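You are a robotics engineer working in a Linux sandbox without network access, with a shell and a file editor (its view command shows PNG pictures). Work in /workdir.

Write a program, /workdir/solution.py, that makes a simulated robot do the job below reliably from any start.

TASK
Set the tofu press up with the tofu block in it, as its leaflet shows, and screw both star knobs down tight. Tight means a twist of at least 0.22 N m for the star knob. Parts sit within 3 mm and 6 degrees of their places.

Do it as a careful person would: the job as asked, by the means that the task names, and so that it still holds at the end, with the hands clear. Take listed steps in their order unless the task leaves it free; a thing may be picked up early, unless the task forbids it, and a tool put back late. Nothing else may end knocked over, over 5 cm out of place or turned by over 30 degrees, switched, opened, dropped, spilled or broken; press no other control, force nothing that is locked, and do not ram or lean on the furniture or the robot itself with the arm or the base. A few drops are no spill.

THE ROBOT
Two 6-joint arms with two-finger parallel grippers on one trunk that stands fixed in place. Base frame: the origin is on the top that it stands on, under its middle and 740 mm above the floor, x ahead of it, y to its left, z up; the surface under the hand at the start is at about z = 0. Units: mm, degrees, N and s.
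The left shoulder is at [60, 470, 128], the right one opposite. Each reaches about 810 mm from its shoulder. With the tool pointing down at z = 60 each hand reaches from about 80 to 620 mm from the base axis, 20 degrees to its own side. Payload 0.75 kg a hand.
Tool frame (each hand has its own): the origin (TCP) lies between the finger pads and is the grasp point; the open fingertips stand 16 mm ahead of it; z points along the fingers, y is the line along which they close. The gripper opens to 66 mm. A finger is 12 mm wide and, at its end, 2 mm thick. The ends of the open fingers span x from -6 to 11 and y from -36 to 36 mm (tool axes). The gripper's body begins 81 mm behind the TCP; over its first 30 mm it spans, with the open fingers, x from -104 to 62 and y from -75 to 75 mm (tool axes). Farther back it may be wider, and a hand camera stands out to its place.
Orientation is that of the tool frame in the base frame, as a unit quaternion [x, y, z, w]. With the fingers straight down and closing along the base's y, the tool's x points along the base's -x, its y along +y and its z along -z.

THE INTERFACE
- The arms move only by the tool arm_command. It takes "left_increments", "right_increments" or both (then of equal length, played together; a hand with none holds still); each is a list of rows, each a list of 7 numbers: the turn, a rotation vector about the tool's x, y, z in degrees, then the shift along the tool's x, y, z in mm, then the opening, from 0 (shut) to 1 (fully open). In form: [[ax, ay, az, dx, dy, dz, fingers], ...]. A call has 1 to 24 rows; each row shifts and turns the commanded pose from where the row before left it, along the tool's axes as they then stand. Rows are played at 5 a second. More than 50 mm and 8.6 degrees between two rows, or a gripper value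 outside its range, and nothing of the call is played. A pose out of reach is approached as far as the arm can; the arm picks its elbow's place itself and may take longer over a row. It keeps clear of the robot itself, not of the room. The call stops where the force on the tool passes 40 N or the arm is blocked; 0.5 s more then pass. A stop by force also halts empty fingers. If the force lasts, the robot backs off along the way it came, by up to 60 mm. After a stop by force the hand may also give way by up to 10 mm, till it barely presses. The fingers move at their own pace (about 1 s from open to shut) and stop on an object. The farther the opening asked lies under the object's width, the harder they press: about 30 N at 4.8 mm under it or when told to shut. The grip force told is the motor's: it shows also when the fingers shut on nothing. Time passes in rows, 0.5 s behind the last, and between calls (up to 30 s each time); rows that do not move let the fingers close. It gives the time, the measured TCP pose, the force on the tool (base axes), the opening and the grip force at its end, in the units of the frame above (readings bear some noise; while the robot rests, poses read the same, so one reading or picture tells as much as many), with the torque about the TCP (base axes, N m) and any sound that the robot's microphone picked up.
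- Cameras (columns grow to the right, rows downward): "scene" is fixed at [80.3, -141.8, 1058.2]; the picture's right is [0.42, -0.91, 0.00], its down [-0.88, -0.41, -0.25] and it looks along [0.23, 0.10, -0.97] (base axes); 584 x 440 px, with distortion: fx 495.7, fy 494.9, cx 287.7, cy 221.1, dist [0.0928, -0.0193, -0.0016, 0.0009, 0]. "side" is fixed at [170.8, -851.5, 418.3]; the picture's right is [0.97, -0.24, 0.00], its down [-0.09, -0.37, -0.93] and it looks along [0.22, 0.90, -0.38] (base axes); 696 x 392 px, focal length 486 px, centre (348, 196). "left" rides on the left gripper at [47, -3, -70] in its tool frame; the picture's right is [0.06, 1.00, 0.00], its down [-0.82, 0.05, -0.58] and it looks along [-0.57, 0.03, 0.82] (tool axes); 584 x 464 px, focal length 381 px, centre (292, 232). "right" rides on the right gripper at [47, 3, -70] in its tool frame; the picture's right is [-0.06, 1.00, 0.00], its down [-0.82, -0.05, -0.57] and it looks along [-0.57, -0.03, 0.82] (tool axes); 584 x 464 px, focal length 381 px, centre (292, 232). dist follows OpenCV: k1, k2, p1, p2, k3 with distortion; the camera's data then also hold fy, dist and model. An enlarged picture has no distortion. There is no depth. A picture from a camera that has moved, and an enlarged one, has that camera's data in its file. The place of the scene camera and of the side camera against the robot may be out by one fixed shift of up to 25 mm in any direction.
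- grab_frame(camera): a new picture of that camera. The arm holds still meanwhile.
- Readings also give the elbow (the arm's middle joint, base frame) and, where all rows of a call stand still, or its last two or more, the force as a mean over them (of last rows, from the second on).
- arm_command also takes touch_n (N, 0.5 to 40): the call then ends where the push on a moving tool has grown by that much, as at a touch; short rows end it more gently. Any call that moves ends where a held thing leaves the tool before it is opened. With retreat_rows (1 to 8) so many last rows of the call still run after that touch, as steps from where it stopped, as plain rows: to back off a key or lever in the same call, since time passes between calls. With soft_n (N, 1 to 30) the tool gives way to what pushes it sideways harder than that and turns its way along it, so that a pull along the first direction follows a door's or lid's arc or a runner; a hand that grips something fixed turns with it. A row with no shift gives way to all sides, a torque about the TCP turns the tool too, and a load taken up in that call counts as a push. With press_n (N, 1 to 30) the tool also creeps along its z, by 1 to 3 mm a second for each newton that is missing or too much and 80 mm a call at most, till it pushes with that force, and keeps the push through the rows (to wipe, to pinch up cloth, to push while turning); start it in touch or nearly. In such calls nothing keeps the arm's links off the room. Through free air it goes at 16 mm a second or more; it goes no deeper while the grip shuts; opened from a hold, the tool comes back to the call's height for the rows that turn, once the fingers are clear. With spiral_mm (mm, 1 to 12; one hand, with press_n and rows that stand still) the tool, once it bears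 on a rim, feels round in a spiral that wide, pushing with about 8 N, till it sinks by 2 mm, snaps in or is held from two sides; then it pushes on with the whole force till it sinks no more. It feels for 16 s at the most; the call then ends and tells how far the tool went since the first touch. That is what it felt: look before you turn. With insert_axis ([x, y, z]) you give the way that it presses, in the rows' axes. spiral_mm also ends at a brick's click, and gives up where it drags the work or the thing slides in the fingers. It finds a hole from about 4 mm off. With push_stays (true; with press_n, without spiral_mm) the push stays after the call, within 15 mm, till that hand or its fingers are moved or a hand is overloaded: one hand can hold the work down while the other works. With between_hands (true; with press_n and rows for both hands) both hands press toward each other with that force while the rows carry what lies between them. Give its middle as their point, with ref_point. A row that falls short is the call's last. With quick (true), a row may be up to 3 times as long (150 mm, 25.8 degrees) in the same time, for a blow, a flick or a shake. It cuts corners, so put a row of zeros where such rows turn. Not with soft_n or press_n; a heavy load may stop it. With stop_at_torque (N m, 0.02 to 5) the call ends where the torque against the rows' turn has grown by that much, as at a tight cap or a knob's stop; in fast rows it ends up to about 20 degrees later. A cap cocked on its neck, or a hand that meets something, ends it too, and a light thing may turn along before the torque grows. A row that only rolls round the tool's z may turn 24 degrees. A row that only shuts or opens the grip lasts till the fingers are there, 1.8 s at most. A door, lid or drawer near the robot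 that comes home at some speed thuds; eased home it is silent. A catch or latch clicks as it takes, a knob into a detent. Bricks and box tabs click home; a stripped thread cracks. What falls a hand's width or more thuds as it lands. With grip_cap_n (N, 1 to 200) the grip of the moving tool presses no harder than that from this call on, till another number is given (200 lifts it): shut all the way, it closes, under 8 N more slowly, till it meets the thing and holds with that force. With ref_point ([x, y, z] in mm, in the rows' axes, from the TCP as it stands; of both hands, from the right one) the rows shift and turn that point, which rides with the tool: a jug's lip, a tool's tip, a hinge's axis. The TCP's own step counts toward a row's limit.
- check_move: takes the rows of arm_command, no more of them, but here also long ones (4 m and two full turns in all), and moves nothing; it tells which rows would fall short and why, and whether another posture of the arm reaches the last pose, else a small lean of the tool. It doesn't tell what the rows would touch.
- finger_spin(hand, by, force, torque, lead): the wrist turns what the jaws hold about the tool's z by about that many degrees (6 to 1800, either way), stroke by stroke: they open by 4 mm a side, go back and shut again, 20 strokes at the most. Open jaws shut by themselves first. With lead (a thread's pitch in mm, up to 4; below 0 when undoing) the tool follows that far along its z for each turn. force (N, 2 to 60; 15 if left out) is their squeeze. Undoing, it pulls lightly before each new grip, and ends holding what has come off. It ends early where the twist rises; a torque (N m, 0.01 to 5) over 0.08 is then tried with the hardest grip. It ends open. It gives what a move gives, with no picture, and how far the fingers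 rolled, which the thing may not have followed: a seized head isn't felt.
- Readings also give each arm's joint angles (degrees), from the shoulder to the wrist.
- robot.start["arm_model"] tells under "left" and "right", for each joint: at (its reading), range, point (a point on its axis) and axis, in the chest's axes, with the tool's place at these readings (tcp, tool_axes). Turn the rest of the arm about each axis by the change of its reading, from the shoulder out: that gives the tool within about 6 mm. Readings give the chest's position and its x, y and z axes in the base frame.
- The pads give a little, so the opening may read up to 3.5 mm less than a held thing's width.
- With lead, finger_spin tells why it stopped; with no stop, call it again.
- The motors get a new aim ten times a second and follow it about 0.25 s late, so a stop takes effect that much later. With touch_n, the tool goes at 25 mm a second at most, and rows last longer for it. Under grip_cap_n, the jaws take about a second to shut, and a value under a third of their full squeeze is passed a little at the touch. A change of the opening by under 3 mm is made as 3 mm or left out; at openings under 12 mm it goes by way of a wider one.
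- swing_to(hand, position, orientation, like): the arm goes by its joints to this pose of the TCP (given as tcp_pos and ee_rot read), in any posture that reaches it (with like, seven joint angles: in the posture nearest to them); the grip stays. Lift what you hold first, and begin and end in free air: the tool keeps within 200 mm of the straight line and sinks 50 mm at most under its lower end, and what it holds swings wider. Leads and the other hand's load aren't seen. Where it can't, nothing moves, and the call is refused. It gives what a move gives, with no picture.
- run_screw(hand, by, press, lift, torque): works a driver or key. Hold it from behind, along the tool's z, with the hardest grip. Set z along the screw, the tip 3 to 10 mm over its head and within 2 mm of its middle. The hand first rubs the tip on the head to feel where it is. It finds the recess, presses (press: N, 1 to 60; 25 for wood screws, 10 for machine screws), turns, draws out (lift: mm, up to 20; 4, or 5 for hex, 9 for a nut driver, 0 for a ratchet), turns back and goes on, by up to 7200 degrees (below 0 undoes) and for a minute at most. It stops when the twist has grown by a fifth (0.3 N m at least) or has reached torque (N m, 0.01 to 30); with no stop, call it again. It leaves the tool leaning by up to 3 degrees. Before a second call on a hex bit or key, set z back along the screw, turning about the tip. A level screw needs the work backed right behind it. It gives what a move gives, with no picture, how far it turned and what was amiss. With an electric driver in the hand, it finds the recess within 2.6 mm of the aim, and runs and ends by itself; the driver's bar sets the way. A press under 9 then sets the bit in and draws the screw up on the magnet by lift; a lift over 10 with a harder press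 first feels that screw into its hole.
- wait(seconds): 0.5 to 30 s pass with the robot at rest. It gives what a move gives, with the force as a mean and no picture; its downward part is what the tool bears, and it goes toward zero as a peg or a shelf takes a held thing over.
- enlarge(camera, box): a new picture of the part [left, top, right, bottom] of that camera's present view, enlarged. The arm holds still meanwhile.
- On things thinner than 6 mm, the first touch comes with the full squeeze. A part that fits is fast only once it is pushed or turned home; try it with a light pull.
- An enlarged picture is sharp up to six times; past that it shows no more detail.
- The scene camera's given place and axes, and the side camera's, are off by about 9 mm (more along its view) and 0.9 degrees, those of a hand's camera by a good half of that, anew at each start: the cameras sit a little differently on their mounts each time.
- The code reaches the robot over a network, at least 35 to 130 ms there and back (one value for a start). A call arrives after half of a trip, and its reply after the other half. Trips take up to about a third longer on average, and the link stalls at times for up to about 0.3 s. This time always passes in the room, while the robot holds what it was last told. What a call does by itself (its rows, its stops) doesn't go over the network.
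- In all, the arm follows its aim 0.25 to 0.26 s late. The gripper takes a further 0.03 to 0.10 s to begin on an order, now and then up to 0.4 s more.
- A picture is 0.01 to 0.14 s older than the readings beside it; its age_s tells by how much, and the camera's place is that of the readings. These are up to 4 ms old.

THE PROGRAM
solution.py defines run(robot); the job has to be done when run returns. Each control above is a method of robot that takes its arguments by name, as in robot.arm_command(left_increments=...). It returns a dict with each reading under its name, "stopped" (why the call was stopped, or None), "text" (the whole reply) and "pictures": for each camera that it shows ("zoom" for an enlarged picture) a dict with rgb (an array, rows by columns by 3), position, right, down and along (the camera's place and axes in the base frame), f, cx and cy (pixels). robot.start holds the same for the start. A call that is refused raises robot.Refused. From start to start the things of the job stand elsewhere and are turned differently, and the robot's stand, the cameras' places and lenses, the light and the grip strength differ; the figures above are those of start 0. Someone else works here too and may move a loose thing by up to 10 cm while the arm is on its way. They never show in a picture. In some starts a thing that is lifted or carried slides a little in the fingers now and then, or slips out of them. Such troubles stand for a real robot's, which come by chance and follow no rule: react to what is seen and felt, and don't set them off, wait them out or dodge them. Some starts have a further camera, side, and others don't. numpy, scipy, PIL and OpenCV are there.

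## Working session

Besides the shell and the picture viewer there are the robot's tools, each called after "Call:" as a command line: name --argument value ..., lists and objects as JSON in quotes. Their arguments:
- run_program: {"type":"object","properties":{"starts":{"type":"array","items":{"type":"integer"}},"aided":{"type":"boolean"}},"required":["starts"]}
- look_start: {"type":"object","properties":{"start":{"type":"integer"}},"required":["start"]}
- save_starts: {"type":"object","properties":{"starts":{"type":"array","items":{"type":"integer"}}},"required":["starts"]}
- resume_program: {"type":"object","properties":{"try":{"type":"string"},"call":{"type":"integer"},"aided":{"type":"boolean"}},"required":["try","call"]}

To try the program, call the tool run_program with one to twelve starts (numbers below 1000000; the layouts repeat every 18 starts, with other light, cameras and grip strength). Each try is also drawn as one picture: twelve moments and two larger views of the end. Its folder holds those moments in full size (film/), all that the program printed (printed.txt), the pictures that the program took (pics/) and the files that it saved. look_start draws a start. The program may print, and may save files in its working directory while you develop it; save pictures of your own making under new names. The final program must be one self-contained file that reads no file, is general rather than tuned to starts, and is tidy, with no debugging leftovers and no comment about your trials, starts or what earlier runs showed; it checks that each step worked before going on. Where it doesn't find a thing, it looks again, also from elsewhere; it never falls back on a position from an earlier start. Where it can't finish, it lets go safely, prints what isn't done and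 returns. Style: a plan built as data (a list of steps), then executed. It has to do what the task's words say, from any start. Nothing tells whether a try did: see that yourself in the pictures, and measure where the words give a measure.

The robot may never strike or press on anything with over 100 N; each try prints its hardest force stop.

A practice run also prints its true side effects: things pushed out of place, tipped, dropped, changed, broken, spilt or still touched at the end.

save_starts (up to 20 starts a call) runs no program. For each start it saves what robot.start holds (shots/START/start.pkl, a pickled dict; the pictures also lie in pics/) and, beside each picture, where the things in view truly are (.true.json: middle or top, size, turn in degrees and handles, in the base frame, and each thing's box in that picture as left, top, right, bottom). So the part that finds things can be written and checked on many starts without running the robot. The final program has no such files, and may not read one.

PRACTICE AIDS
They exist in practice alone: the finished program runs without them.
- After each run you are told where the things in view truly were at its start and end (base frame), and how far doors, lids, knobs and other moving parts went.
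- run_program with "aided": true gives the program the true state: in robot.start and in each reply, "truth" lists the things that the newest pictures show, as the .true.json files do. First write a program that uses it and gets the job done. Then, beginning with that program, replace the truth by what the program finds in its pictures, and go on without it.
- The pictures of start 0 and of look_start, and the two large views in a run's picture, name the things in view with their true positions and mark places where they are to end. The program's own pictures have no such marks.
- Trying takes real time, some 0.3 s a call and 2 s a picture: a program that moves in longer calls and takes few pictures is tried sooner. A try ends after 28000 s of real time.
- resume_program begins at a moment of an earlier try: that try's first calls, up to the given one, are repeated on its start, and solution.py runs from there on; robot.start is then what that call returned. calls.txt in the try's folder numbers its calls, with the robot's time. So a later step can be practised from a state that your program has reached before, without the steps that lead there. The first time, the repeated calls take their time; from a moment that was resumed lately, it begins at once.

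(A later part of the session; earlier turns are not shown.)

```bash
cd /workdir && ls && wc -l src/*.py exp/*.py && cat src/a_geometry.py src/b_shapes.py
```

```text
build.py
cal.py
cal2.py
cal3.py
devlib.py
dims.py
dims2.py
ed.py
ev.py
exp
final.py
fing.py
fit1.py
kl
lg
mk.py
mont.py
old
pics
plan_test.py
replay1.py
runs
shots
smoke.py
solution.py
src
start0
t1.py
t2.py
t3.py
t4.py
t5.py
t6.py
tmp
tools_list.py
tools_mont.py
tools_reach.py
   113 src/a_geometry.py
   126 src/b_shapes.py
   336 src/c_vision.py
   179 src/d_parts.py
   189 src/e_belief.py
   247 src/f_rig.py
   118 src/g_survey.py
   257 src/h_handler.py
   159 src/i_job.py
   183 src/j_knobs.py
    83 src/k_plan.py
    35 exp/base0.py
    35 exp/common.py
    37 exp/dev.py
    57 exp/e1.py
    64 exp/e2.py
    64 exp/e3.py
    44 exp/e4.py
    20 exp/e5.py
    32 exp/e6.py
    26 exp/e7.py
    15 exp/e8.py
    13 exp/e9.py
     1 exp/p.py
    40 exp/run.py
    26 exp/t_flip.py
    13 exp/t_fric.py
    81 exp/t_knob.py
    24 exp/t_reach.py
    30 exp/t_rigid.py
    40 exp/t_settle.py
    19 exp/t_side.py
     7 exp/t_tofu.py
    29 exp/t_tofu2.py
    17 exp/t_tofu3.py
  2759 total
import contextlib
import functools
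import itertools
from collections import namedtuple

import cv2
import numpy as np
from scipy.spatial import ConvexHull
from scipy.spatial.transform import Rotation

X, Y, Z = np.eye(3)
DEG = np.pi / 180


# ---------------------------------------------------------------- geometry

def unit(v):
    v = np.asarray(v, float)
    return v / np.maximum(np.linalg.norm(v, axis=-1, keepdims=True), 1e-9)


def norm(v):
    return float(np.linalg.norm(v))


def turn(vector):
    """Rotation matrix of a rotation vector in radians."""
    return Rotation.from_rotvec(vector).as_matrix()


def turn_of(matrix):
    return Rotation.from_matrix(matrix).as_rotvec()


def frame(rot=None, pos=(0, 0, 0)):
    out = np.eye(4)
    if rot is not None:
        out[:3, :3] = rot
    out[:3, 3] = pos
    return out


def flat(x, y, yaw=0.0, z=0.0):
    return frame(turn(Z * yaw), (x, y, z))


def inverse(pose):
    return frame(pose[:3, :3].T, -pose[:3, :3].T @ pose[:3, 3])


def apply(pose, points):
    return np.asarray(points, float) @ pose[:3, :3].T + pose[:3, 3]


def moved(pose, step):
    """The pose turned about its own origin by step[:3] and shifted by step[3:], in world axes."""
    return frame(turn(step[:3]) @ pose[:3, :3], pose[:3, 3] + step[3:])


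def step_between(start, end):
    return np.r_[turn_of(end[:3, :3] @ start[:3, :3].T), end[:3, 3] - start[:3, 3]]


def shifted(pose, shift):
    return frame(pose[:3, :3], pose[:3, 3] + shift)


def turned_about(pose, vector, point):
    rot = turn(vector)
    return frame(rot, point - rot @ point) @ pose


def lever(arm):
    """Carries a step (turn, shift) from one point of a rigid thing to the point that lies arm farther."""
    out = np.eye(6)
    out[3:, :3] = np.cross(np.eye(3), arm).T
    return out


def yaw_of(pose):
    return float(np.arctan2(pose[1, 0], pose[0, 0]))


def tilt_of(pose):
    return float(np.arccos(np.clip(pose[2, 2], -1, 1)))


def wrap(angle, period=2 * np.pi):
    return (angle + period / 2) % period - period / 2


def heading(angle):
    return np.array([np.cos(angle), np.sin(angle), 0.0])


def bearing(start, end):
    return float(np.arctan2(end[1] - start[1], end[0] - start[0]))


def pointing_down(facing, lean=0.0):
    """Axes of a tool whose camera looks toward the heading facing, and whose fingers lean that way."""
    return turn(Z * facing) @ np.diag([-1.0, 1, -1]) @ turn(-Y * lean)


def spread(tilt, yaw, across, height):
    """Covariance of a pose from its standard deviations in degrees and mm."""
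    return np.diag(np.square([tilt * DEG, tilt * DEG, yaw * DEG, across, across, height]) + 1e-12)




def cheapest(options, default=None):
    return min(options, key=lambda option: option[0], default=default)
# ---------------------------------------------------------------- shapes

ANY, WOOD, GREEN, BRIGHT, DARK = range(5)


class Shape:
    """A rigid thing as points along its rounded edges, and as convex solids that hide and block."""

    def __init__(self):
        self.rows = np.zeros((0, 16))
        self.solids, self.corners = [], np.zeros((0, 3))

    def cloud(self):
        """Points on the surface, about 5 mm apart along the edges, for finding clearances."""
        points = np.vstack([self.rows[:, :3] + self.rows[:, 12:13] * unit(self.rows[:, 6:9] + self.rows[:, 9:12]),
                            self.corners])
        return points[np.unique(np.round(points / 5), axis=0, return_index=True)[1]]

    def bounds(self):
        return self.cloud.min(0), self.cloud.max(0)

    def edge(self, points, tangent, face_a, face_b, radius, look, spacing, crease=True):
        rows = np.zeros((len(points), 16))
        rows[:, 0:3], rows[:, 3:6], rows[:, 6:9], rows[:, 9:12] = points, tangent, face_a, face_b
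        rows[:, 12:] = radius, look, spacing, crease
        self.rows = np.vstack([self.rows, rows])

    def line(self, start, end, face_a, face_b, radius, look, crease=True, spacing=1.5, weight=1.0):
        start, end = np.asarray(start, float), np.asarray(end, float)
        count = int(norm(end - start) / spacing)
        if count:
            along = (np.arange(count)[:, None] + 0.5) / count
            self.edge(start + along * (end - start), unit(end - start), face_a, face_b, radius, look,
                      spacing * weight, crease)

    def rim(self, points, normals, z, up, radius, look, spacing, crease=True):
        """A level edge along an outline; up is 1 where the level face looks up, -1 where it looks down."""
        self.edge(points - radius * normals + Z * (z - up * radius), np.cross(Z, normals), Z * up, normals,
                  radius, look, spacing, crease)

    def block(self, size, z0, z1, corner=0.0, bevel=0.0, at=(0, 0), look=ANY, edges="tbv", hollow=False, solid=True):
        """An upright block with rounded corners; edges picks its top, bottom and vertical ones."""
        half = np.array([size[0] / 2 - corner, size[1] / 2 - corner, 0])
        middle = np.array([at[0], at[1], 0.0])
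        spacing = 1.5 if half.any() else 0.6
        points, normals = [], []
        for k in range(4):
            out, onward = heading(k * np.pi / 2), heading((k + 1) * np.pi / 2)
            pivot = middle + half * (out + onward)
            length = 2 * abs(half @ onward)
            for s in np.arange(2.0, length - 1.9, spacing):
                points.append(pivot + corner * out - s * onward)
                normals.append(out)
            count = int(corner * np.pi / 2 / spacing) if corner > 2.5 else 0
            for a in (k + (np.arange(count) + 0.5) / max(count, 1)) * np.pi / 2:
                points.append(pivot + corner * heading(a))
                normals.append(heading(a))
            if "v" in edges:
                self.line(pivot + Z * (z0 + bevel + 0.5), pivot + Z * (z1 - bevel - 0.5), out, onward, corner, look,
                          crease=corner < 2.5, spacing=spacing)
        points, normals = np.array(points), np.array(normals) * (-1 if hollow else 1)
        if "t" in edges:
            self.rim(points, normals, z1, 1, bevel, look, spacing)
        if "b" in edges:
            self.rim(points, normals, z0, -1, bevel, look, spacing)
        if solid and not hollow:
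            self.solid(size, z0, z1, corner, 0.3 * bevel + 0.15, at)

    def lathe(self, profile, at=(0, 0), look=ANY, spacing=0.5):
        """A turned surface through (radius, z) points, listed with the material on the left."""
        profile, middle = np.array(profile, float), np.array([at[0], at[1], 0.0])
        faces = unit(np.diff(profile, axis=0))[:, ::-1] * [1, -1]
        for (radius, z), before, after in zip(profile[1:-1], faces[:-1], faces[1:]):
            count = int(2 * np.pi * radius / spacing)
            out = np.array([heading(a) for a in np.arange(count) * 2 * np.pi / count])
            self.edge(middle + radius * out + z * Z, np.cross(Z, out), before[0] * out + before[1] * Z,
                      after[0] * out + after[1] * Z, 0, look, spacing)
        for (radius, z0), (_, z1), face in zip(profile[:-1], profile[1:], faces):
            for k in range(4 if face[0] > 0.999 else 0):
                self.line(middle + Z * (z0 + 0.3), middle + Z * (z1 - 0.3), heading(k * np.pi / 2),
                          heading((k + 1) * np.pi / 2), radius, look, crease=False, spacing=spacing)

    def solid(self, size, z0, z1, corner=0.0, inset=0.15, at=(0, 0)):
        count = 4 if corner < 0.3 else 8 if corner < 0.4 * min(size) else 24
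        sides = np.array([heading(a) for a in np.arange(count) * 2 * np.pi / count])
        reach = np.abs(sides[:, :2]) @ (np.array(size) / 2 - corner) + corner + sides[:, :2] @ np.array(at, float)
        self.solids.append((np.vstack([sides, Z, -Z]), np.r_[reach, z1, -z0] - inset))

    def hull(self, points):
        planes = np.unique(ConvexHull(points).equations.round(4), axis=0)
        self.solids.append((planes[:, :3], -planes[:, 3]))
        self.corners = np.vstack([self.corners, points])

    def box(self, xs, ys, zs):
        self.hull(list(itertools.product(xs, ys, zs)))

    def distance(self, points, within):
        """A lower bound of the least distance from the points, or within where that is less."""
        low, high = self.bounds
        points = points[np.all((points > low - within - 3) & (points < high + within + 3), axis=1)]
        if not len(points):
            return within
        return min([within] + [float((points @ normals.T - reach).max(1).min()) for normals, reach in self.solids])


def hidden(points, eye, solids):
    """Which of the points cannot be seen from eye; all are given in the solids' frame."""
    out = np.zeros(len(points), bool)
    rays = eye - points
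    for normals, reach in solids:
        room = reach - points @ normals.T
        rate = rays @ normals.T
        rate[np.abs(rate) < 1e-9] = 1e-9
        when = room / rate
        out |= np.where(rate < 0, when, 0).max(1).clip(0.002) < np.where(rate > 0, when, 1).min(1).clip(None, 1)
    return out




def clearance(body, other, within=30.0):
    there = inverse(other.pose) @ body.pose
    return min(other.shape.distance(apply(there, body.shape.cloud), within),
               body.shape.distance(apply(inverse(there), other.shape.cloud), within))
```

```bash
cd /workdir && cat src/c_vision.py src/d_parts.py
```

```text
# ---------------------------------------------------------------- fitting shapes to pictures

class Body:
    """A shape at a pose."""

    def __init__(self, shape, pose):
        self.shape, self.pose = shape, pose


def camera_pose(picture):
    axes = np.column_stack([picture["right"], picture["down"], picture["along"]])
    left, _, right = np.linalg.svd(axes)
    return frame(left @ right, picture["position"])


def table_tint(rgb):
    """Colour of the nearly grey pixels, which are mostly table, scaled to a mean of one."""
    pixels = rgb[::4, ::4].reshape(-1, 3).astype(np.float32)
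    level = pixels.mean(1)
    grey = (level > 70) & (level < 215) & (np.ptp(pixels, axis=1) < 0.33 * level)
    if grey.sum() < 50:
        return np.ones(3, np.float32)
    return np.median(pixels[grey] / level[grey, None], axis=0)


class Lens:
    """How a camera, which is anything with a pose, maps the room to pixels."""

    def __init__(self, eye, f, centre, size):
        self.eye, self.f, self.centre, self.size = eye, f, centre, size

    def project(self, points):
        local = apply(inverse(self.eye.pose), points)
        return self.f * local[..., :2] / np.maximum(local[..., 2:], 1.0) + self.centre

    def rays(self, pixels):
        flat_rays = (np.asarray(pixels, float) - self.centre) / self.f
        return np.concatenate([flat_rays, np.ones_like(flat_rays[..., :1])], -1) @ self.eye.pose[:3, :3].T

    def on_level(self, pixels, z):
        rays, origin = self.rays(pixels), self.eye.pose[:3, 3]
        return origin + rays * (z - origin[2]) / np.minimum(rays[..., 2:], -1e-3)

    def inside(self, pixels, margin=0.0):
        return np.all((pixels >= margin) & (pixels <= self.size - 1 - margin), axis=-1)


class View(Lens):
    """A picture without distortion, white balanced, and the camera that took it."""

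    def __init__(self, picture, eye):
        rgb = np.ascontiguousarray(picture["rgb"])
        super().__init__(eye, float(picture["f"]), np.array([picture["cx"], picture["cy"]], float) - 0.5,
                         np.array(rgb.shape[1::-1]))
        if picture.get("dist") is not None and np.any(picture["dist"]):
            cx, cy = self.centre
            lens = np.array([[self.f, 0, cx], [0, picture.get("fy", self.f), cy], [0, 0, 1]])
            rgb = cv2.undistort(rgb, lens, np.array(picture["dist"], float), None,
                                np.array([[self.f, 0, cx], [0, self.f, cy], [0, 0, 1]]))
        self.tint = table_tint(rgb)
        self.rgb = rgb.astype(np.float32) / self.tint.astype(np.float32)
        red, green, blue = cv2.split(self.rgb)
        self.grey = (red + green + blue) / 3
        self.channels = cv2.merge([self.grey, 0.7 * (red - blue), 0.9 * (green - (red + blue) / 2)])
        self.smooth = cv2.GaussianBlur(self.channels, (0, 0), 0.8)
        self.cache = {}

    def mask(self, look):
        """How much each pixel looks like a material, from 0 to 1."""
        if look not in self.cache:
            red, green, blue = cv2.split(cv2.GaussianBlur(self.rgb, (0, 0), 0.8))
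            grey = (red + green + blue) / 3
            if look == WOOD:
                value = np.minimum(((red - blue) / (grey + 20) - 0.3) / 0.2, (red - green) / (grey + 20) / 0.1)
            elif look == GREEN:
                value = ((green - np.maximum(red, blue)) / (grey + 20) - 0.1) / 0.15
            elif look == BRIGHT:
                value = (np.minimum(green, blue * 1.2) - 90) / 140
            else:
                value = (105 - np.maximum(np.maximum(red, green), blue)) / 45
            self.cache[look] = value.clip(0, 1)
        return self.cache[look]

    def response(self, look, blur):
        """For 16 outward directions, how near each pixel lies to such an edge; also the maps' pixel size."""
        if (look, blur) not in self.cache:
            cell = max(1, int(blur / 1.5))
            angles = np.arange(16) * np.pi / 8

            def shrink(image):
                return cv2.GaussianBlur(image, (0, 0), blur)[::cell, ::cell]

            if look == ANY:
                smooth = cv2.GaussianBlur(self.channels, (0, 0), 1.2)
                gx, gy = (cv2.Sobel(smooth, cv2.CV_32F, 1 - k, k, scale=1 / 8) for k in (0, 1))
                xx, yy, xy = (gx * gx).sum(2), (gy * gy).sum(2), (gx * gy).sum(2)
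                weight = 1 / (xx + yy + 16) * np.sqrt(blur / 2 + 0.5)
                cos, sin = shrink((xx - yy) * weight), shrink(2 * xy * weight)
                maps = [cos * np.cos(2 * a) + sin * np.sin(2 * a) for a in angles]
            else:
                smooth = shrink(self.mask(look)) * (2.5 * blur / cell)
                gx, gy = (cv2.Sobel(smooth, cv2.CV_32F, 1 - k, k, scale=1 / 8) for k in (0, 1))
                maps = [-gx * np.cos(a) - gy * np.sin(a) for a in angles]
            maps = np.pad(np.array(maps, np.float32).clip(0, 1), ((0, 0), (1, 1), (1, 1)), constant_values=0.1)
            self.cache[look, blur] = maps, cell
        return self.cache[look, blur]


class Outline:
    """The edge points of a body that a view should show, with their pixels and how these move with the body."""

    def __init__(self, view, body, others=(), pitch=6.0):
        rows, eye = body.shape.rows, apply(inverse(body.pose), view.eye.pose[:3, 3])
        sight = eye - rows[:, 0:3]
        distance = np.linalg.norm(sight, axis=1)
        sight = sight / distance[:, None]
        facing_a, facing_b = (sight * rows[:, 6:9]).sum(1), (sight * rows[:, 9:12]).sum(1)
        border = facing_a * facing_b < 0
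        crease = (facing_a > 0.12) & (facing_b > 0.12) & (rows[:, 15] > 0)
        across = np.cross(rows[:, 3:6], sight)
        share = (rows[:, 14] * np.linalg.norm(across, axis=1) * view.f / distance / pitch).clip(0, 1) * (border | crease)
        keep = np.diff(np.floor(np.r_[0.5, np.cumsum(share) + 0.5])) > 0
        rows, border, across = rows[keep], border[keep], unit(across[keep])
        middle = unit(rows[:, 6:9] + rows[:, 9:12])
        across *= np.where((across * middle).sum(1) < 0, -1, 1)[:, None]
        local = rows[:, 0:3] + rows[:, 12:13] * np.where(border[:, None], across, middle)
        points = apply(body.pose, local)
        pixels = view.project(points)
        keep = view.inside(pixels, 4) & (apply(inverse(view.eye.pose), points)[:, 2] > 20)
        for other in (body, *others):
            back = inverse(other.pose)
            keep[keep] = ~hidden(apply(back, points[keep]), apply(back, view.eye.pose[:3, 3]), other.shape.solids)
        self.view, self.body = view, body
        self.points, self.pixels, self.rows = points[keep], pixels[keep], rows[keep]
        self.border = border[keep]
        self.looks = np.where(self.border, self.rows[:, 13], ANY).astype(int)
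        seen = apply(inverse(view.eye.pose), self.points)
        gain = np.zeros((len(seen), 2, 3))
        gain[:, 0, 0] = gain[:, 1, 1] = 1
        gain[:, :, 2] = -seen[:, :2] / seen[:, 2:]
        self.gain = (gain * (view.f / seen[:, 2])[:, None, None]) @ view.eye.pose[:3, :3].T
        tangent, outward = (np.einsum("nij,nj->ni", self.gain, v @ body.pose[:3, :3].T)
                            for v in (self.rows[:, 3:6], across[keep]))
        self.tangents = unit(tangent)
        self.normals = self.tangents[:, ::-1] * [1, -1]
        self.normals *= np.where((self.normals * outward).sum(1) < 0, -1, 1)[:, None]

    def __len__(self):
        return len(self.points)

    def motion(self):
        """Pixel shift of each point for a small step of the body."""
        arm = (self.points - self.body.pose[:3, 3])[:, None, :]
        return np.concatenate([np.cross(arm, self.gain), self.gain], axis=2)

    def blur(self, reach):
        """How many mm a point that lies reach from the body's origin would stay uncertain after a fit."""
        jacobian = np.einsum("ni,nij->nj", self.normals, self.motion()) / ([reach] * 3 + [1] * 3)
        return float(np.sqrt(np.trace(np.linalg.inv(jacobian.T @ jacobian / 4 + np.eye(6) / 25))))

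    def measure(self, reach):
        """Finds up to four edges across each point: their offsets in pixels and their strengths."""
        span = max(reach, 9) + 2
        steps = np.arange(-span, span + 1, dtype=np.float32)
        spots = [((self.pixels + side * self.tangents)[:, None] + steps[:, None] * self.normals[:, None])
                 .astype(np.float32) for side in (0.0, -2.0, 2.0)]
        profile = sum(cv2.remap(self.view.smooth, s, None, cv2.INTER_CUBIC, borderMode=cv2.BORDER_REPLICATE)
                      for s in spots) / 3
        slope = np.linalg.norm(profile[:, 2:] - profile[:, :-2], axis=2) / 2
        grain = 2.0 + 2.5 * np.percentile(slope, 35, axis=1, keepdims=True).clip(0, 3)
        before, here, after = slope[:, :-2], slope[:, 1:-1], slope[:, 2:]
        peaks = np.where((here > before) & (here >= after) & (np.abs(steps[2:-2]) <= reach), here, 0)
        strengths = peaks ** 2 / (peaks ** 2 + grain ** 2) * np.sqrt(peaks / (here.max(1, keepdims=True) + 1e-6))
        self.telling = np.zeros(len(self), bool)
        for look in {WOOD, GREEN, DARK} & set(self.looks):
            material = cv2.remap(self.view.mask(look), spots[0], None, cv2.INTER_LINEAR, borderMode=cv2.BORDER_REPLICATE)
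            drop = (material[:, :-4] - material[:, 4:]).clip(0, 0.6) / 0.6
            telling = (self.looks == look) & (drop.max(1) > 0.6)
            strengths[telling] = (drop * (0.3 + strengths) * (peaks > 0))[telling].clip(0, 1)
            self.telling |= telling
        best = np.argsort(-strengths, axis=1)[:, :4]
        bend = np.minimum(before - 2 * here + after, -1e-6)
        self.offsets = np.take_along_axis(steps[2:-2] + (0.5 * (before - after) / bend).clip(-0.5, 0.5), best, 1)
        self.strengths = np.take_along_axis(strengths, best, 1)

    def agreement(self, within=1.5):
        """For each point, whether the picture has an edge there."""
        self.measure(int(within) + 2)
        return ((np.abs(self.offsets) < within) & (self.strengths > 0.2)).any(1)


def search(body, views, others, cov, blurs, seed=0):
    """Moves the body, by about as much as cov allows, to where its outlines best meet the pictures' edges."""
    random = np.random.default_rng(seed)
    start, information = body.pose, np.linalg.inv(cov)
    for blur in blurs:
        outlines = [o for o in (Outline(view, body, others, 8) for view in views) if len(o)]
        count = sum(map(len, outlines))
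        if count < 8:
            return
        thin = count // 200 + 1
        groups = []
        for o in outlines:
            bins = np.round(np.arctan2(o.normals[:, 1], o.normals[:, 0]) * 8 / np.pi).astype(int) % 16
            jacobian = o.motion()
            for look in {ANY, *o.looks}:
                pick = np.flatnonzero((o.looks == look) | (look == ANY))[::thin]
                maps, cell = o.view.response(look, blur)
                weight = min(1.0, 4 / blur) if look == ANY else 1.0
                groups.append((maps, bins[pick, None], o.pixels[pick] / cell + 1.5, jacobian[pick] / cell, weight))
        total = sum(len(g[1]) * g[4] for g in groups)
        mean, so_far = np.zeros(6), step_between(start, body.pose)
        for _ in range(5):
            steps = random.standard_normal((600, 6)) @ np.linalg.cholesky(cov + 1e-14 * np.eye(6)).T + mean
            steps[0] = mean
            scores = -0.003 * (((steps + so_far) @ information) * (steps + so_far)).sum(1)
            for maps, bins, pixels, jacobian, weight in groups:
                spots = (pixels[:, :, None] + jacobian @ steps.T).astype(np.int32)
                scores += maps[bins, spots[:, 1].clip(0, maps.shape[1] - 1),
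                               spots[:, 0].clip(0, maps.shape[2] - 1)].sum(0) * weight / total
            elite = steps[np.argsort(-scores)[:30]]
            mean = elite[:10].mean(0)
            cov = 0.15 * cov + 1.2 * (elite - mean).T @ (elite - mean) / len(elite)
        body.pose = moved(body.pose, mean)
        cov = 2 * cov + 0.004 * np.linalg.inv(information)


def refine(body, views, others, expected, cov, widths):
    """Fits the body to the edges near its outlines and gives the covariance that is left."""
    normal = prior = np.linalg.inv(cov)
    for width in widths:
        outlines = [o for o in (Outline(view, body, others) for view in views) if len(o)]
        if not outlines:
            break
        for o in outlines:
            o.measure(int(2.5 * width) + 1)
        jacobian = np.vstack([np.einsum("ni,nij->nj", o.normals, o.motion()) for o in outlines])
        offsets, strengths = np.vstack([o.offsets for o in outlines]), np.vstack([o.strengths for o in outlines])
        trust = np.concatenate([np.where(o.telling, 1.0, np.where(o.border, 1.0, 0.4) * min(1.0, 1.5 / width))
                                for o in outlines])[:, None] / np.clip(width, 2, 3) ** 2
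        pull, step = prior @ step_between(body.pose, expected), np.zeros(6)
        for _ in range(6):
            likely = strengths * np.exp(-0.5 * ((offsets - (jacobian @ step)[:, None]) / width) ** 2)
            weights = likely / (likely.sum(1, keepdims=True) + 0.15) * trust
            normal = prior + jacobian.T @ (jacobian * weights.sum(1)[:, None])
            step = np.linalg.solve(normal, pull + jacobian.T @ (weights * offsets).sum(1))
        body.pose = moved(body.pose, step)
    return np.linalg.inv(normal)


def support(body, views, others):
    """The share of the outline points that lie on an edge, and how many points there are."""
    outlines = [Outline(view, body, others) for view in views]
    hits = np.concatenate([np.zeros(0, bool)] + [o.agreement() for o in outlines if len(o)])
    return (float(hits.mean()) if len(hits) else 0.0), len(hits)


class Fit:
    """The best match of a shape to the views, given where it is expected and how surely; near narrows the search."""

    def __init__(self, shape, expected, cov, views, others=(), tries=2, near=None):
        self.expected, self.prior, near = expected, cov, cov if near is None else near
        self.pose, self.cov, self.share, self.count, self.surprise = expected, cov, 0.0, 0, 0.0
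        outlines = [o for o in (Outline(view, Body(shape, expected), others, 12) for view in views) if len(o)]
        if not outlines:
            return
        motion = np.vstack([o.motion() for o in outlines])
        best = -np.inf

        def doubt(spread_of_pose):
            return np.sqrt(np.einsum("nij,jk,nik->n", motion, spread_of_pose, motion).mean() / 2)

        scopes = [None] * int(min(doubt(cov), doubt(near)) < 12) + [cov] * int(doubt(cov) < 0.8 * doubt(near)) + [near] * tries
        for seed, scope in enumerate(scopes):
            body = Body(shape, expected)
            if scope is not None:
                blurs = [blur for blur in (24, 12, 6) if doubt(scope) > 0.9 * blur] + [3]
                search(body, views, others, 2 * scope, blurs[seed == len(scopes) - 1:] or blurs, seed)
            fitted = refine(body, views, others, expected, cov, (4, 2.5, 1.5, 1.0))
            share, count = support(body, views, others)
            step = step_between(expected, body.pose)
            surprise = float(step @ np.linalg.solve(cov, step))
            merit = share * count / (count + 15) - 0.003 * surprise
            if merit > best:
                best, self.pose, self.cov = merit, body.pose, fitted
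                self.share, self.count, self.surprise = share, count, surprise
            if self.share > 0.8 and self.surprise < 15:
                break


def sightings(view, look, level, outline, angles, cell, area, count):
    """Poses at which a level outline of this look shows best in the view, as (score, pose), the best first."""
    border = np.array(list(itertools.product((0, view.size[0]), (0, view.size[1]))))
    corners = view.on_level(border, level)[:, :2]
    low, high = np.maximum(corners.min(0), area[0]), np.minimum(corners.max(0), area[1])
    if np.any(high - low < 20 * cell):
        return []
    xs, ys = np.meshgrid(*(np.arange(a, b, cell) for a, b in zip(low, high)))
    pixels = view.project(np.dstack([xs, ys, np.full_like(xs, level)])).astype(np.float32)
    material = 1 - np.log(view.grey.clip(0) + 25) / 2 if look == ANY else view.mask(look)
    chart = cv2.remap(material.astype(np.float32), pixels, None, cv2.INTER_LINEAR, borderMode=cv2.BORDER_REPLICATE)
    chart = cv2.GaussianBlur(chart, (0, 0), 1.1)
    slopes = [cv2.Sobel(chart, cv2.CV_32F, 1 - k, k, scale=1 / 8) for k in (0, 1)]
    weight = view.inside(pixels, 3) / np.sqrt(slopes[0] ** 2 + slopes[1] ** 2 + 0.035 ** 2)
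    slopes = [(slope * weight).astype(np.float32) for slope in slopes]
    points, normals = outline
    half = int(np.linalg.norm(points, axis=1).max() / cell) + 2
    best, best_angle = np.full(chart.shape, -1.0), np.zeros(chart.shape)
    for angle in angles:
        rot = turn(Z * angle)[:2, :2]
        spots = np.round(points @ rot.T / cell).astype(int) + half
        score = 0
        for slope, inward in zip(slopes, -rot @ normals.T):
            kernel = np.zeros((2 * half + 1, 2 * half + 1), np.float32)
            np.add.at(kernel, (spots[:, 1], spots[:, 0]), inward / len(points))
            score = score + cv2.filter2D(slope, -1, kernel, borderType=cv2.BORDER_CONSTANT)
        best_angle[score > best] = angle
        best = np.maximum(best, score)
    found = []
    for _ in range(count):
        at = np.unravel_index(best.argmax(), best.shape)
        found.append((float(best[at]), flat(xs[at], ys[at], best_angle[at], level)))
        best[np.hypot(xs - xs[at], ys - ys[at]) < 18] = -1
    return found


def oblong(length, width):
    """Points along the sides of a rectangle, with their outward normals."""
    sides = [((s, k * width / 2), (0, k)) for s in np.arange(2 - length / 2, length / 2 - 1) for k in (1, -1)]
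    sides += [((k * length / 2, s), (k, 0)) for s in np.arange(2 - width / 2, width / 2 - 1) for k in (1, -1)]
    return np.array(sides, float).swapaxes(0, 1)


def circle(radius):
    normals = np.array([heading(a)[:2] for a in np.arange(48) * np.pi / 24])
    return radius * normals, normals
# ---------------------------------------------------------------- the parts of the press (mm)

BASE_TOP, ROD_AT, ROD_TOP = 20.0, 90.0, 132.5


def base_shape():
    shape = Shape()
    shape.block((224, 140), 7.8, BASE_TOP, corner=2, bevel=2, look=WOOD)
    shape.block((221.5, 137), 0, 7.8, corner=0.5, bevel=0.5, edges="b")
    shape.block((153, 117), BASE_TOP, BASE_TOP + 5, corner=0.4, bevel=0.4, edges="tb", solid=False)
    shape.block((143, 107), BASE_TOP, BASE_TOP + 5, bevel=0.4, edges="tb", hollow=True)
    for side in (1, -1):
        shape.solid((153, 5), BASE_TOP, BASE_TOP + 5, inset=0.3, at=(0, side * 56))
        shape.solid((5, 117), BASE_TOP, BASE_TOP + 5, inset=0.3, at=(side * 74, 0))
        at = (side * ROD_AT, 0)
        shape.lathe([(3.9, BASE_TOP), (3.9, ROD_TOP - 0.9), (3.0, ROD_TOP), (0, ROD_TOP)], at)
        shape.solid((8, 8), BASE_TOP, ROD_TOP - 0.5, 4, 0.3, at)
    return shape


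def pan_shape():
    shape = Shape()
    shape.block((140, 104), 0, 22, corner=8, bevel=0.8, look=BRIGHT, edges="t", solid=False)
    shape.block((140, 104), 0, 22, corner=8, bevel=4, look=BRIGHT, edges="bv", solid=False)
    shape.block((134, 98), 0, 22, corner=5, bevel=0.8, edges="t", hollow=True)
    shape.solid((140, 104), 0, 3, 8, 1.4)
    for side in (1, -1):
        shape.solid((128, 3), 2, 22, inset=0.5, at=(0, side * 50.5))
        shape.solid((3, 92), 2, 22, inset=0.5, at=(side * 68.5, 0))
    return shape


def grid_shape():
    shape = Shape()
    shape.block((128, 88), 0, 8, corner=0.8, bevel=0.8, look=GREEN)
    for side in (1, -1):
        shape.block((4.5, 32), 7, 38, corner=1.5, bevel=1.5, at=(side * 56.6, 0), look=GREEN, edges="tv")
        for gap in range(-3, 4):
            y = gap * 11.44 + side * 2.5
            shape.line((-53, y, 7.2), (53, y, 7.2), Z, -side * Y, 0.8, ANY, weight=0.3)
    return shape


def tofu_shape(width=56.0):
    shape = Shape()
    shape.block((98, width), 0, 42, corner=2.4, bevel=2.4, look=BRIGHT)
    return shape


def board_shape():
    shape = Shape()
    shape.block((216, 80), 0, 14, look=WOOD)
    shape.block((80, 18), 13, 34, corner=2.5, bevel=2.5, edges="tv")
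    for side in (1, -1):
        shape.lathe([(9, 14), (5, 14), (5, 0)], (side * ROD_AT, 0))
    return shape


def ring_shape(diameter, height):
    shape, outer = Shape(), diameter / 2
    shape.lathe([(4.5, 0), (outer - 0.6, 0), (outer, 0.6), (outer, height - 0.6), (outer - 0.6, height),
                 (5.1, height), (4.5, height - 0.6), (4.5, 0)])
    shape.solid((diameter, diameter), 0, height - 0.4, outer, 0.3)
    return shape


def knob_shape():
    shape, angles = Shape(), np.arange(240) * np.pi / 120
    outline = np.array([(17.85 + 2.15 * np.cos(5 * a)) * heading(a) for a in angles])
    normals = np.cross(unit(np.roll(outline, -1, 0) - np.roll(outline, 1, 0)), Z)
    shape.rim(outline, normals, 21.4, 1, 1.8, DARK, 0.5)
    shape.rim(outline, normals, 12, -1, 1.8, DARK, 0.5)
    shape.lathe([(0, 0), (9.85, 0), (9.85, 12)], look=DARK)
    shape.solid((31, 31), 12, 21.4, 15.5, 0.7)
    shape.solid((19.7, 19.7), 0, 12, 9.85, 0.3)
    for lobe in range(5):
        shape.solid((12, 12), 12, 21.4, 6, 0.7, 14 * heading(lobe * 72 * DEG)[:2])
    return shape




def leaflet_shape():
    """The leaning leaflet; its origin is the middle of its lower edge and x points away from the robot."""
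    shape, up = Shape(), unit([134, 0, 265])
    front = np.cross(up, Y)
    shape.line((0, -210, 1), (0, 210, 1), front, -up, 0, BRIGHT, spacing=6)
    for side in (1, -1):
        shape.line((0, side * 210, 0), (134, side * 210, 265), unit(front + side * Y * 0.1), unit(side * Y * 0.1 - front), 0,
                   BRIGHT, spacing=6)
    shape.hull([(x, y, z) for x, z in ((0, 0), (134, 267), (145, 267), (200, 0)) for y in (-212, 212)])
    return shape


def column_shape(*tiers):
    """A part of the robot's stand, from (diameter, height) pairs."""
    shape = Shape()
    for diameter, height in tiers:
        shape.block((diameter, diameter), 0, height, corner=diameter / 2, edges="t")
    return shape


Grip = namedtuple("Grip", "tip facing width cost")
Sign = namedtuple("Sign", "look level outline angles cell area", defaults=[((-80, -620), (740, 660))])
Kind = namedtuple("Kind", "name shape height round sign grips spare foot", defaults=((), 0, 0))


def grips(tips, facings, width, cost=0.0):
    """Ways to grip: where the fingertips go, which way the camera faces, how wide the part is there."""
    return [Grip(np.array(tip, float), facing * DEG, width, cost) for tip in tips for facing in facings]


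AROUND = range(0, 360, 30)
HALF_TURN = np.arange(0, 180, 5) * DEG
LOWER_EDGE = np.array([((0, y), (-1, 0)) for y in range(-208, 209, 2)]
                      + [((x, k * 210), (0, k)) for x in range(2, 22) for k in (1, -1)], float).swapaxes(0, 1)
PAN_RIM = np.concatenate([oblong(132, 96), oblong(142, 106) * [[[1]], [[-1]]]], axis=1)
HOLE = Sign(ANY, 16, circle(4.5), [0.0], 1.2)

LEAFLET = Kind("leaflet", leaflet_shape(), 265, False,
               Sign(BRIGHT, 0, LOWER_EDGE, np.arange(-20, 21, 2) * DEG, 3, ((300, -450), (610, 550))))
BASE = Kind("base", base_shape(), ROD_TOP, False, Sign(WOOD, 15, oblong(226, 142), HALF_TURN, 3))
PAN = Kind("drip pan", pan_shape(), 22, False, Sign(ANY, 22, PAN_RIM, np.arange(0, 180, 3) * DEG, 2),
           grips([(-38, 50.5, 8.5), (-38, -50.5, 8.5)], [0], 3) + grips([(38, 50.5, 8.5), (38, -50.5, 8.5)], [180], 3)
           + grips([(0, 50.5, 8.5), (0, -50.5, 8.5)], (0, 180), 3, 3.0), spare=22)
GRID = Kind("draining grid", grid_shape(), 38, False, Sign(GREEN, 7, oblong(129, 89), HALF_TURN, 3),
            grips([(56.6, 0, 19)], [180], 32) + grips([(-56.6, 0, 19)], [0], 32)
            + grips([(56.6, 0, 21), (-56.6, 0, 21)], (90, 270), 4.5, 2.0), spare=20)
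TOFU = Kind("tofu block", tofu_shape(), 42, False, Sign(BRIGHT, 44, oblong(98, 56), HALF_TURN, 3),
            grips([(0, 0, 15)], (0, 180), 56) + grips([(6, 0, 15), (-6, 0, 15)], (0, 180), 56, 1.5),
            spare=10, foot=4)
BOARD = Kind("pressing board", board_shape(), 34, False, Sign(WOOD, 8, oblong(218, 83), HALF_TURN, 3),
             grips([(0, 0, 17)], (0, 180), 18) + grips([(15, 0, 17), (-15, 0, 17)], (0, 180), 18, 1.0), spare=22)
COLLAR = Kind("steel collar", ring_shape(30, 8), 8, True, HOLE._replace(level=8), grips([(0, 0, 1.0)], AROUND, 30), 16)
SLEEVE = Kind("spacer sleeve", ring_shape(20, 24), 24, True, HOLE._replace(level=24), grips([(0, 0, 7)], AROUND, 20), 18)
KNOB = Kind("star knob", knob_shape(), 21.4, True, Sign(DARK, 17, circle(18.5), [0.0], 2),
            grips([(0, 0, 8)], range(0, 360, 36), 38.8), 16)
INVENTORY = [LEAFLET, BASE, BOARD, PAN, GRID, TOFU, KNOB, KNOB, COLLAR, COLLAR, SLEEVE, SLEEVE]


# ---------------------------------------------------------------- the gripper (tool frame, mm)

FULL_GAP, FINGERTIP = 66.0, 16.0


def finger_outline(gap):
    """The edges of both fingers that the hand's own camera sees against the room."""
    shape, eye = Shape(), np.array([47.0, 0, -70])
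    edges = [((7.9, 2.8, 14.4), (16.0, 18.3, -24), X), ((-1.0, -0.07, 15.9), (5.0, 0.08, 16.2), Z),
             ((-2.85, 0.15, 14.4), (-16.2, 3.74, -24), -Y)]
    for side, (start, end, outward) in itertools.product((1, -1), edges):
        start, end = ((np.array(p) + Y * gap / 2) * [1, side, 1] for p in (start, end))
        sight = unit(eye - start)
        normal = unit(np.cross(end - start, sight))
        normal *= np.sign(normal @ (outward * [1, side, 1]))
        shape.line(start, end, unit(normal + sight), unit(normal - sight), 0, DARK, spacing=0.3)
    return shape


@functools.lru_cache(None)
def finger_shape(gap, margin=0.0):
    shape = Shape()
    sections = ((FINGERTIP + margin, -3.5, 7.6, 2.2), (-24, -16.5, 17, 18.5), (-48, -27, 28, 23), (-78, -23, 23, 22))
    for side in (1, -1):
        shape.hull([(x, side * (y + gap / 2), z) for z, low, high, thick in sections
                    for x in (low - margin, high + margin) for y in (-margin, thick + margin)])
    return shape


@functools.lru_cache(None)
def hand_shape(gap):
    shape = Shape()
    shape.solids, shape.corners = list(finger_shape(gap).solids), finger_shape(gap).corners
    shape.box((-22, 22), (-76, 76), (-100, -76))
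    shape.box((-32, 32), (-76, 76), (-104, -97))
    shape.box((20, 64), (-14, 14), (-97, -69))
    shape.box((-116, -20), (-23, 23), (-140, -94))
    shape.box((-36, 36), (-36, 36), (-235, -100))
    return shape
```

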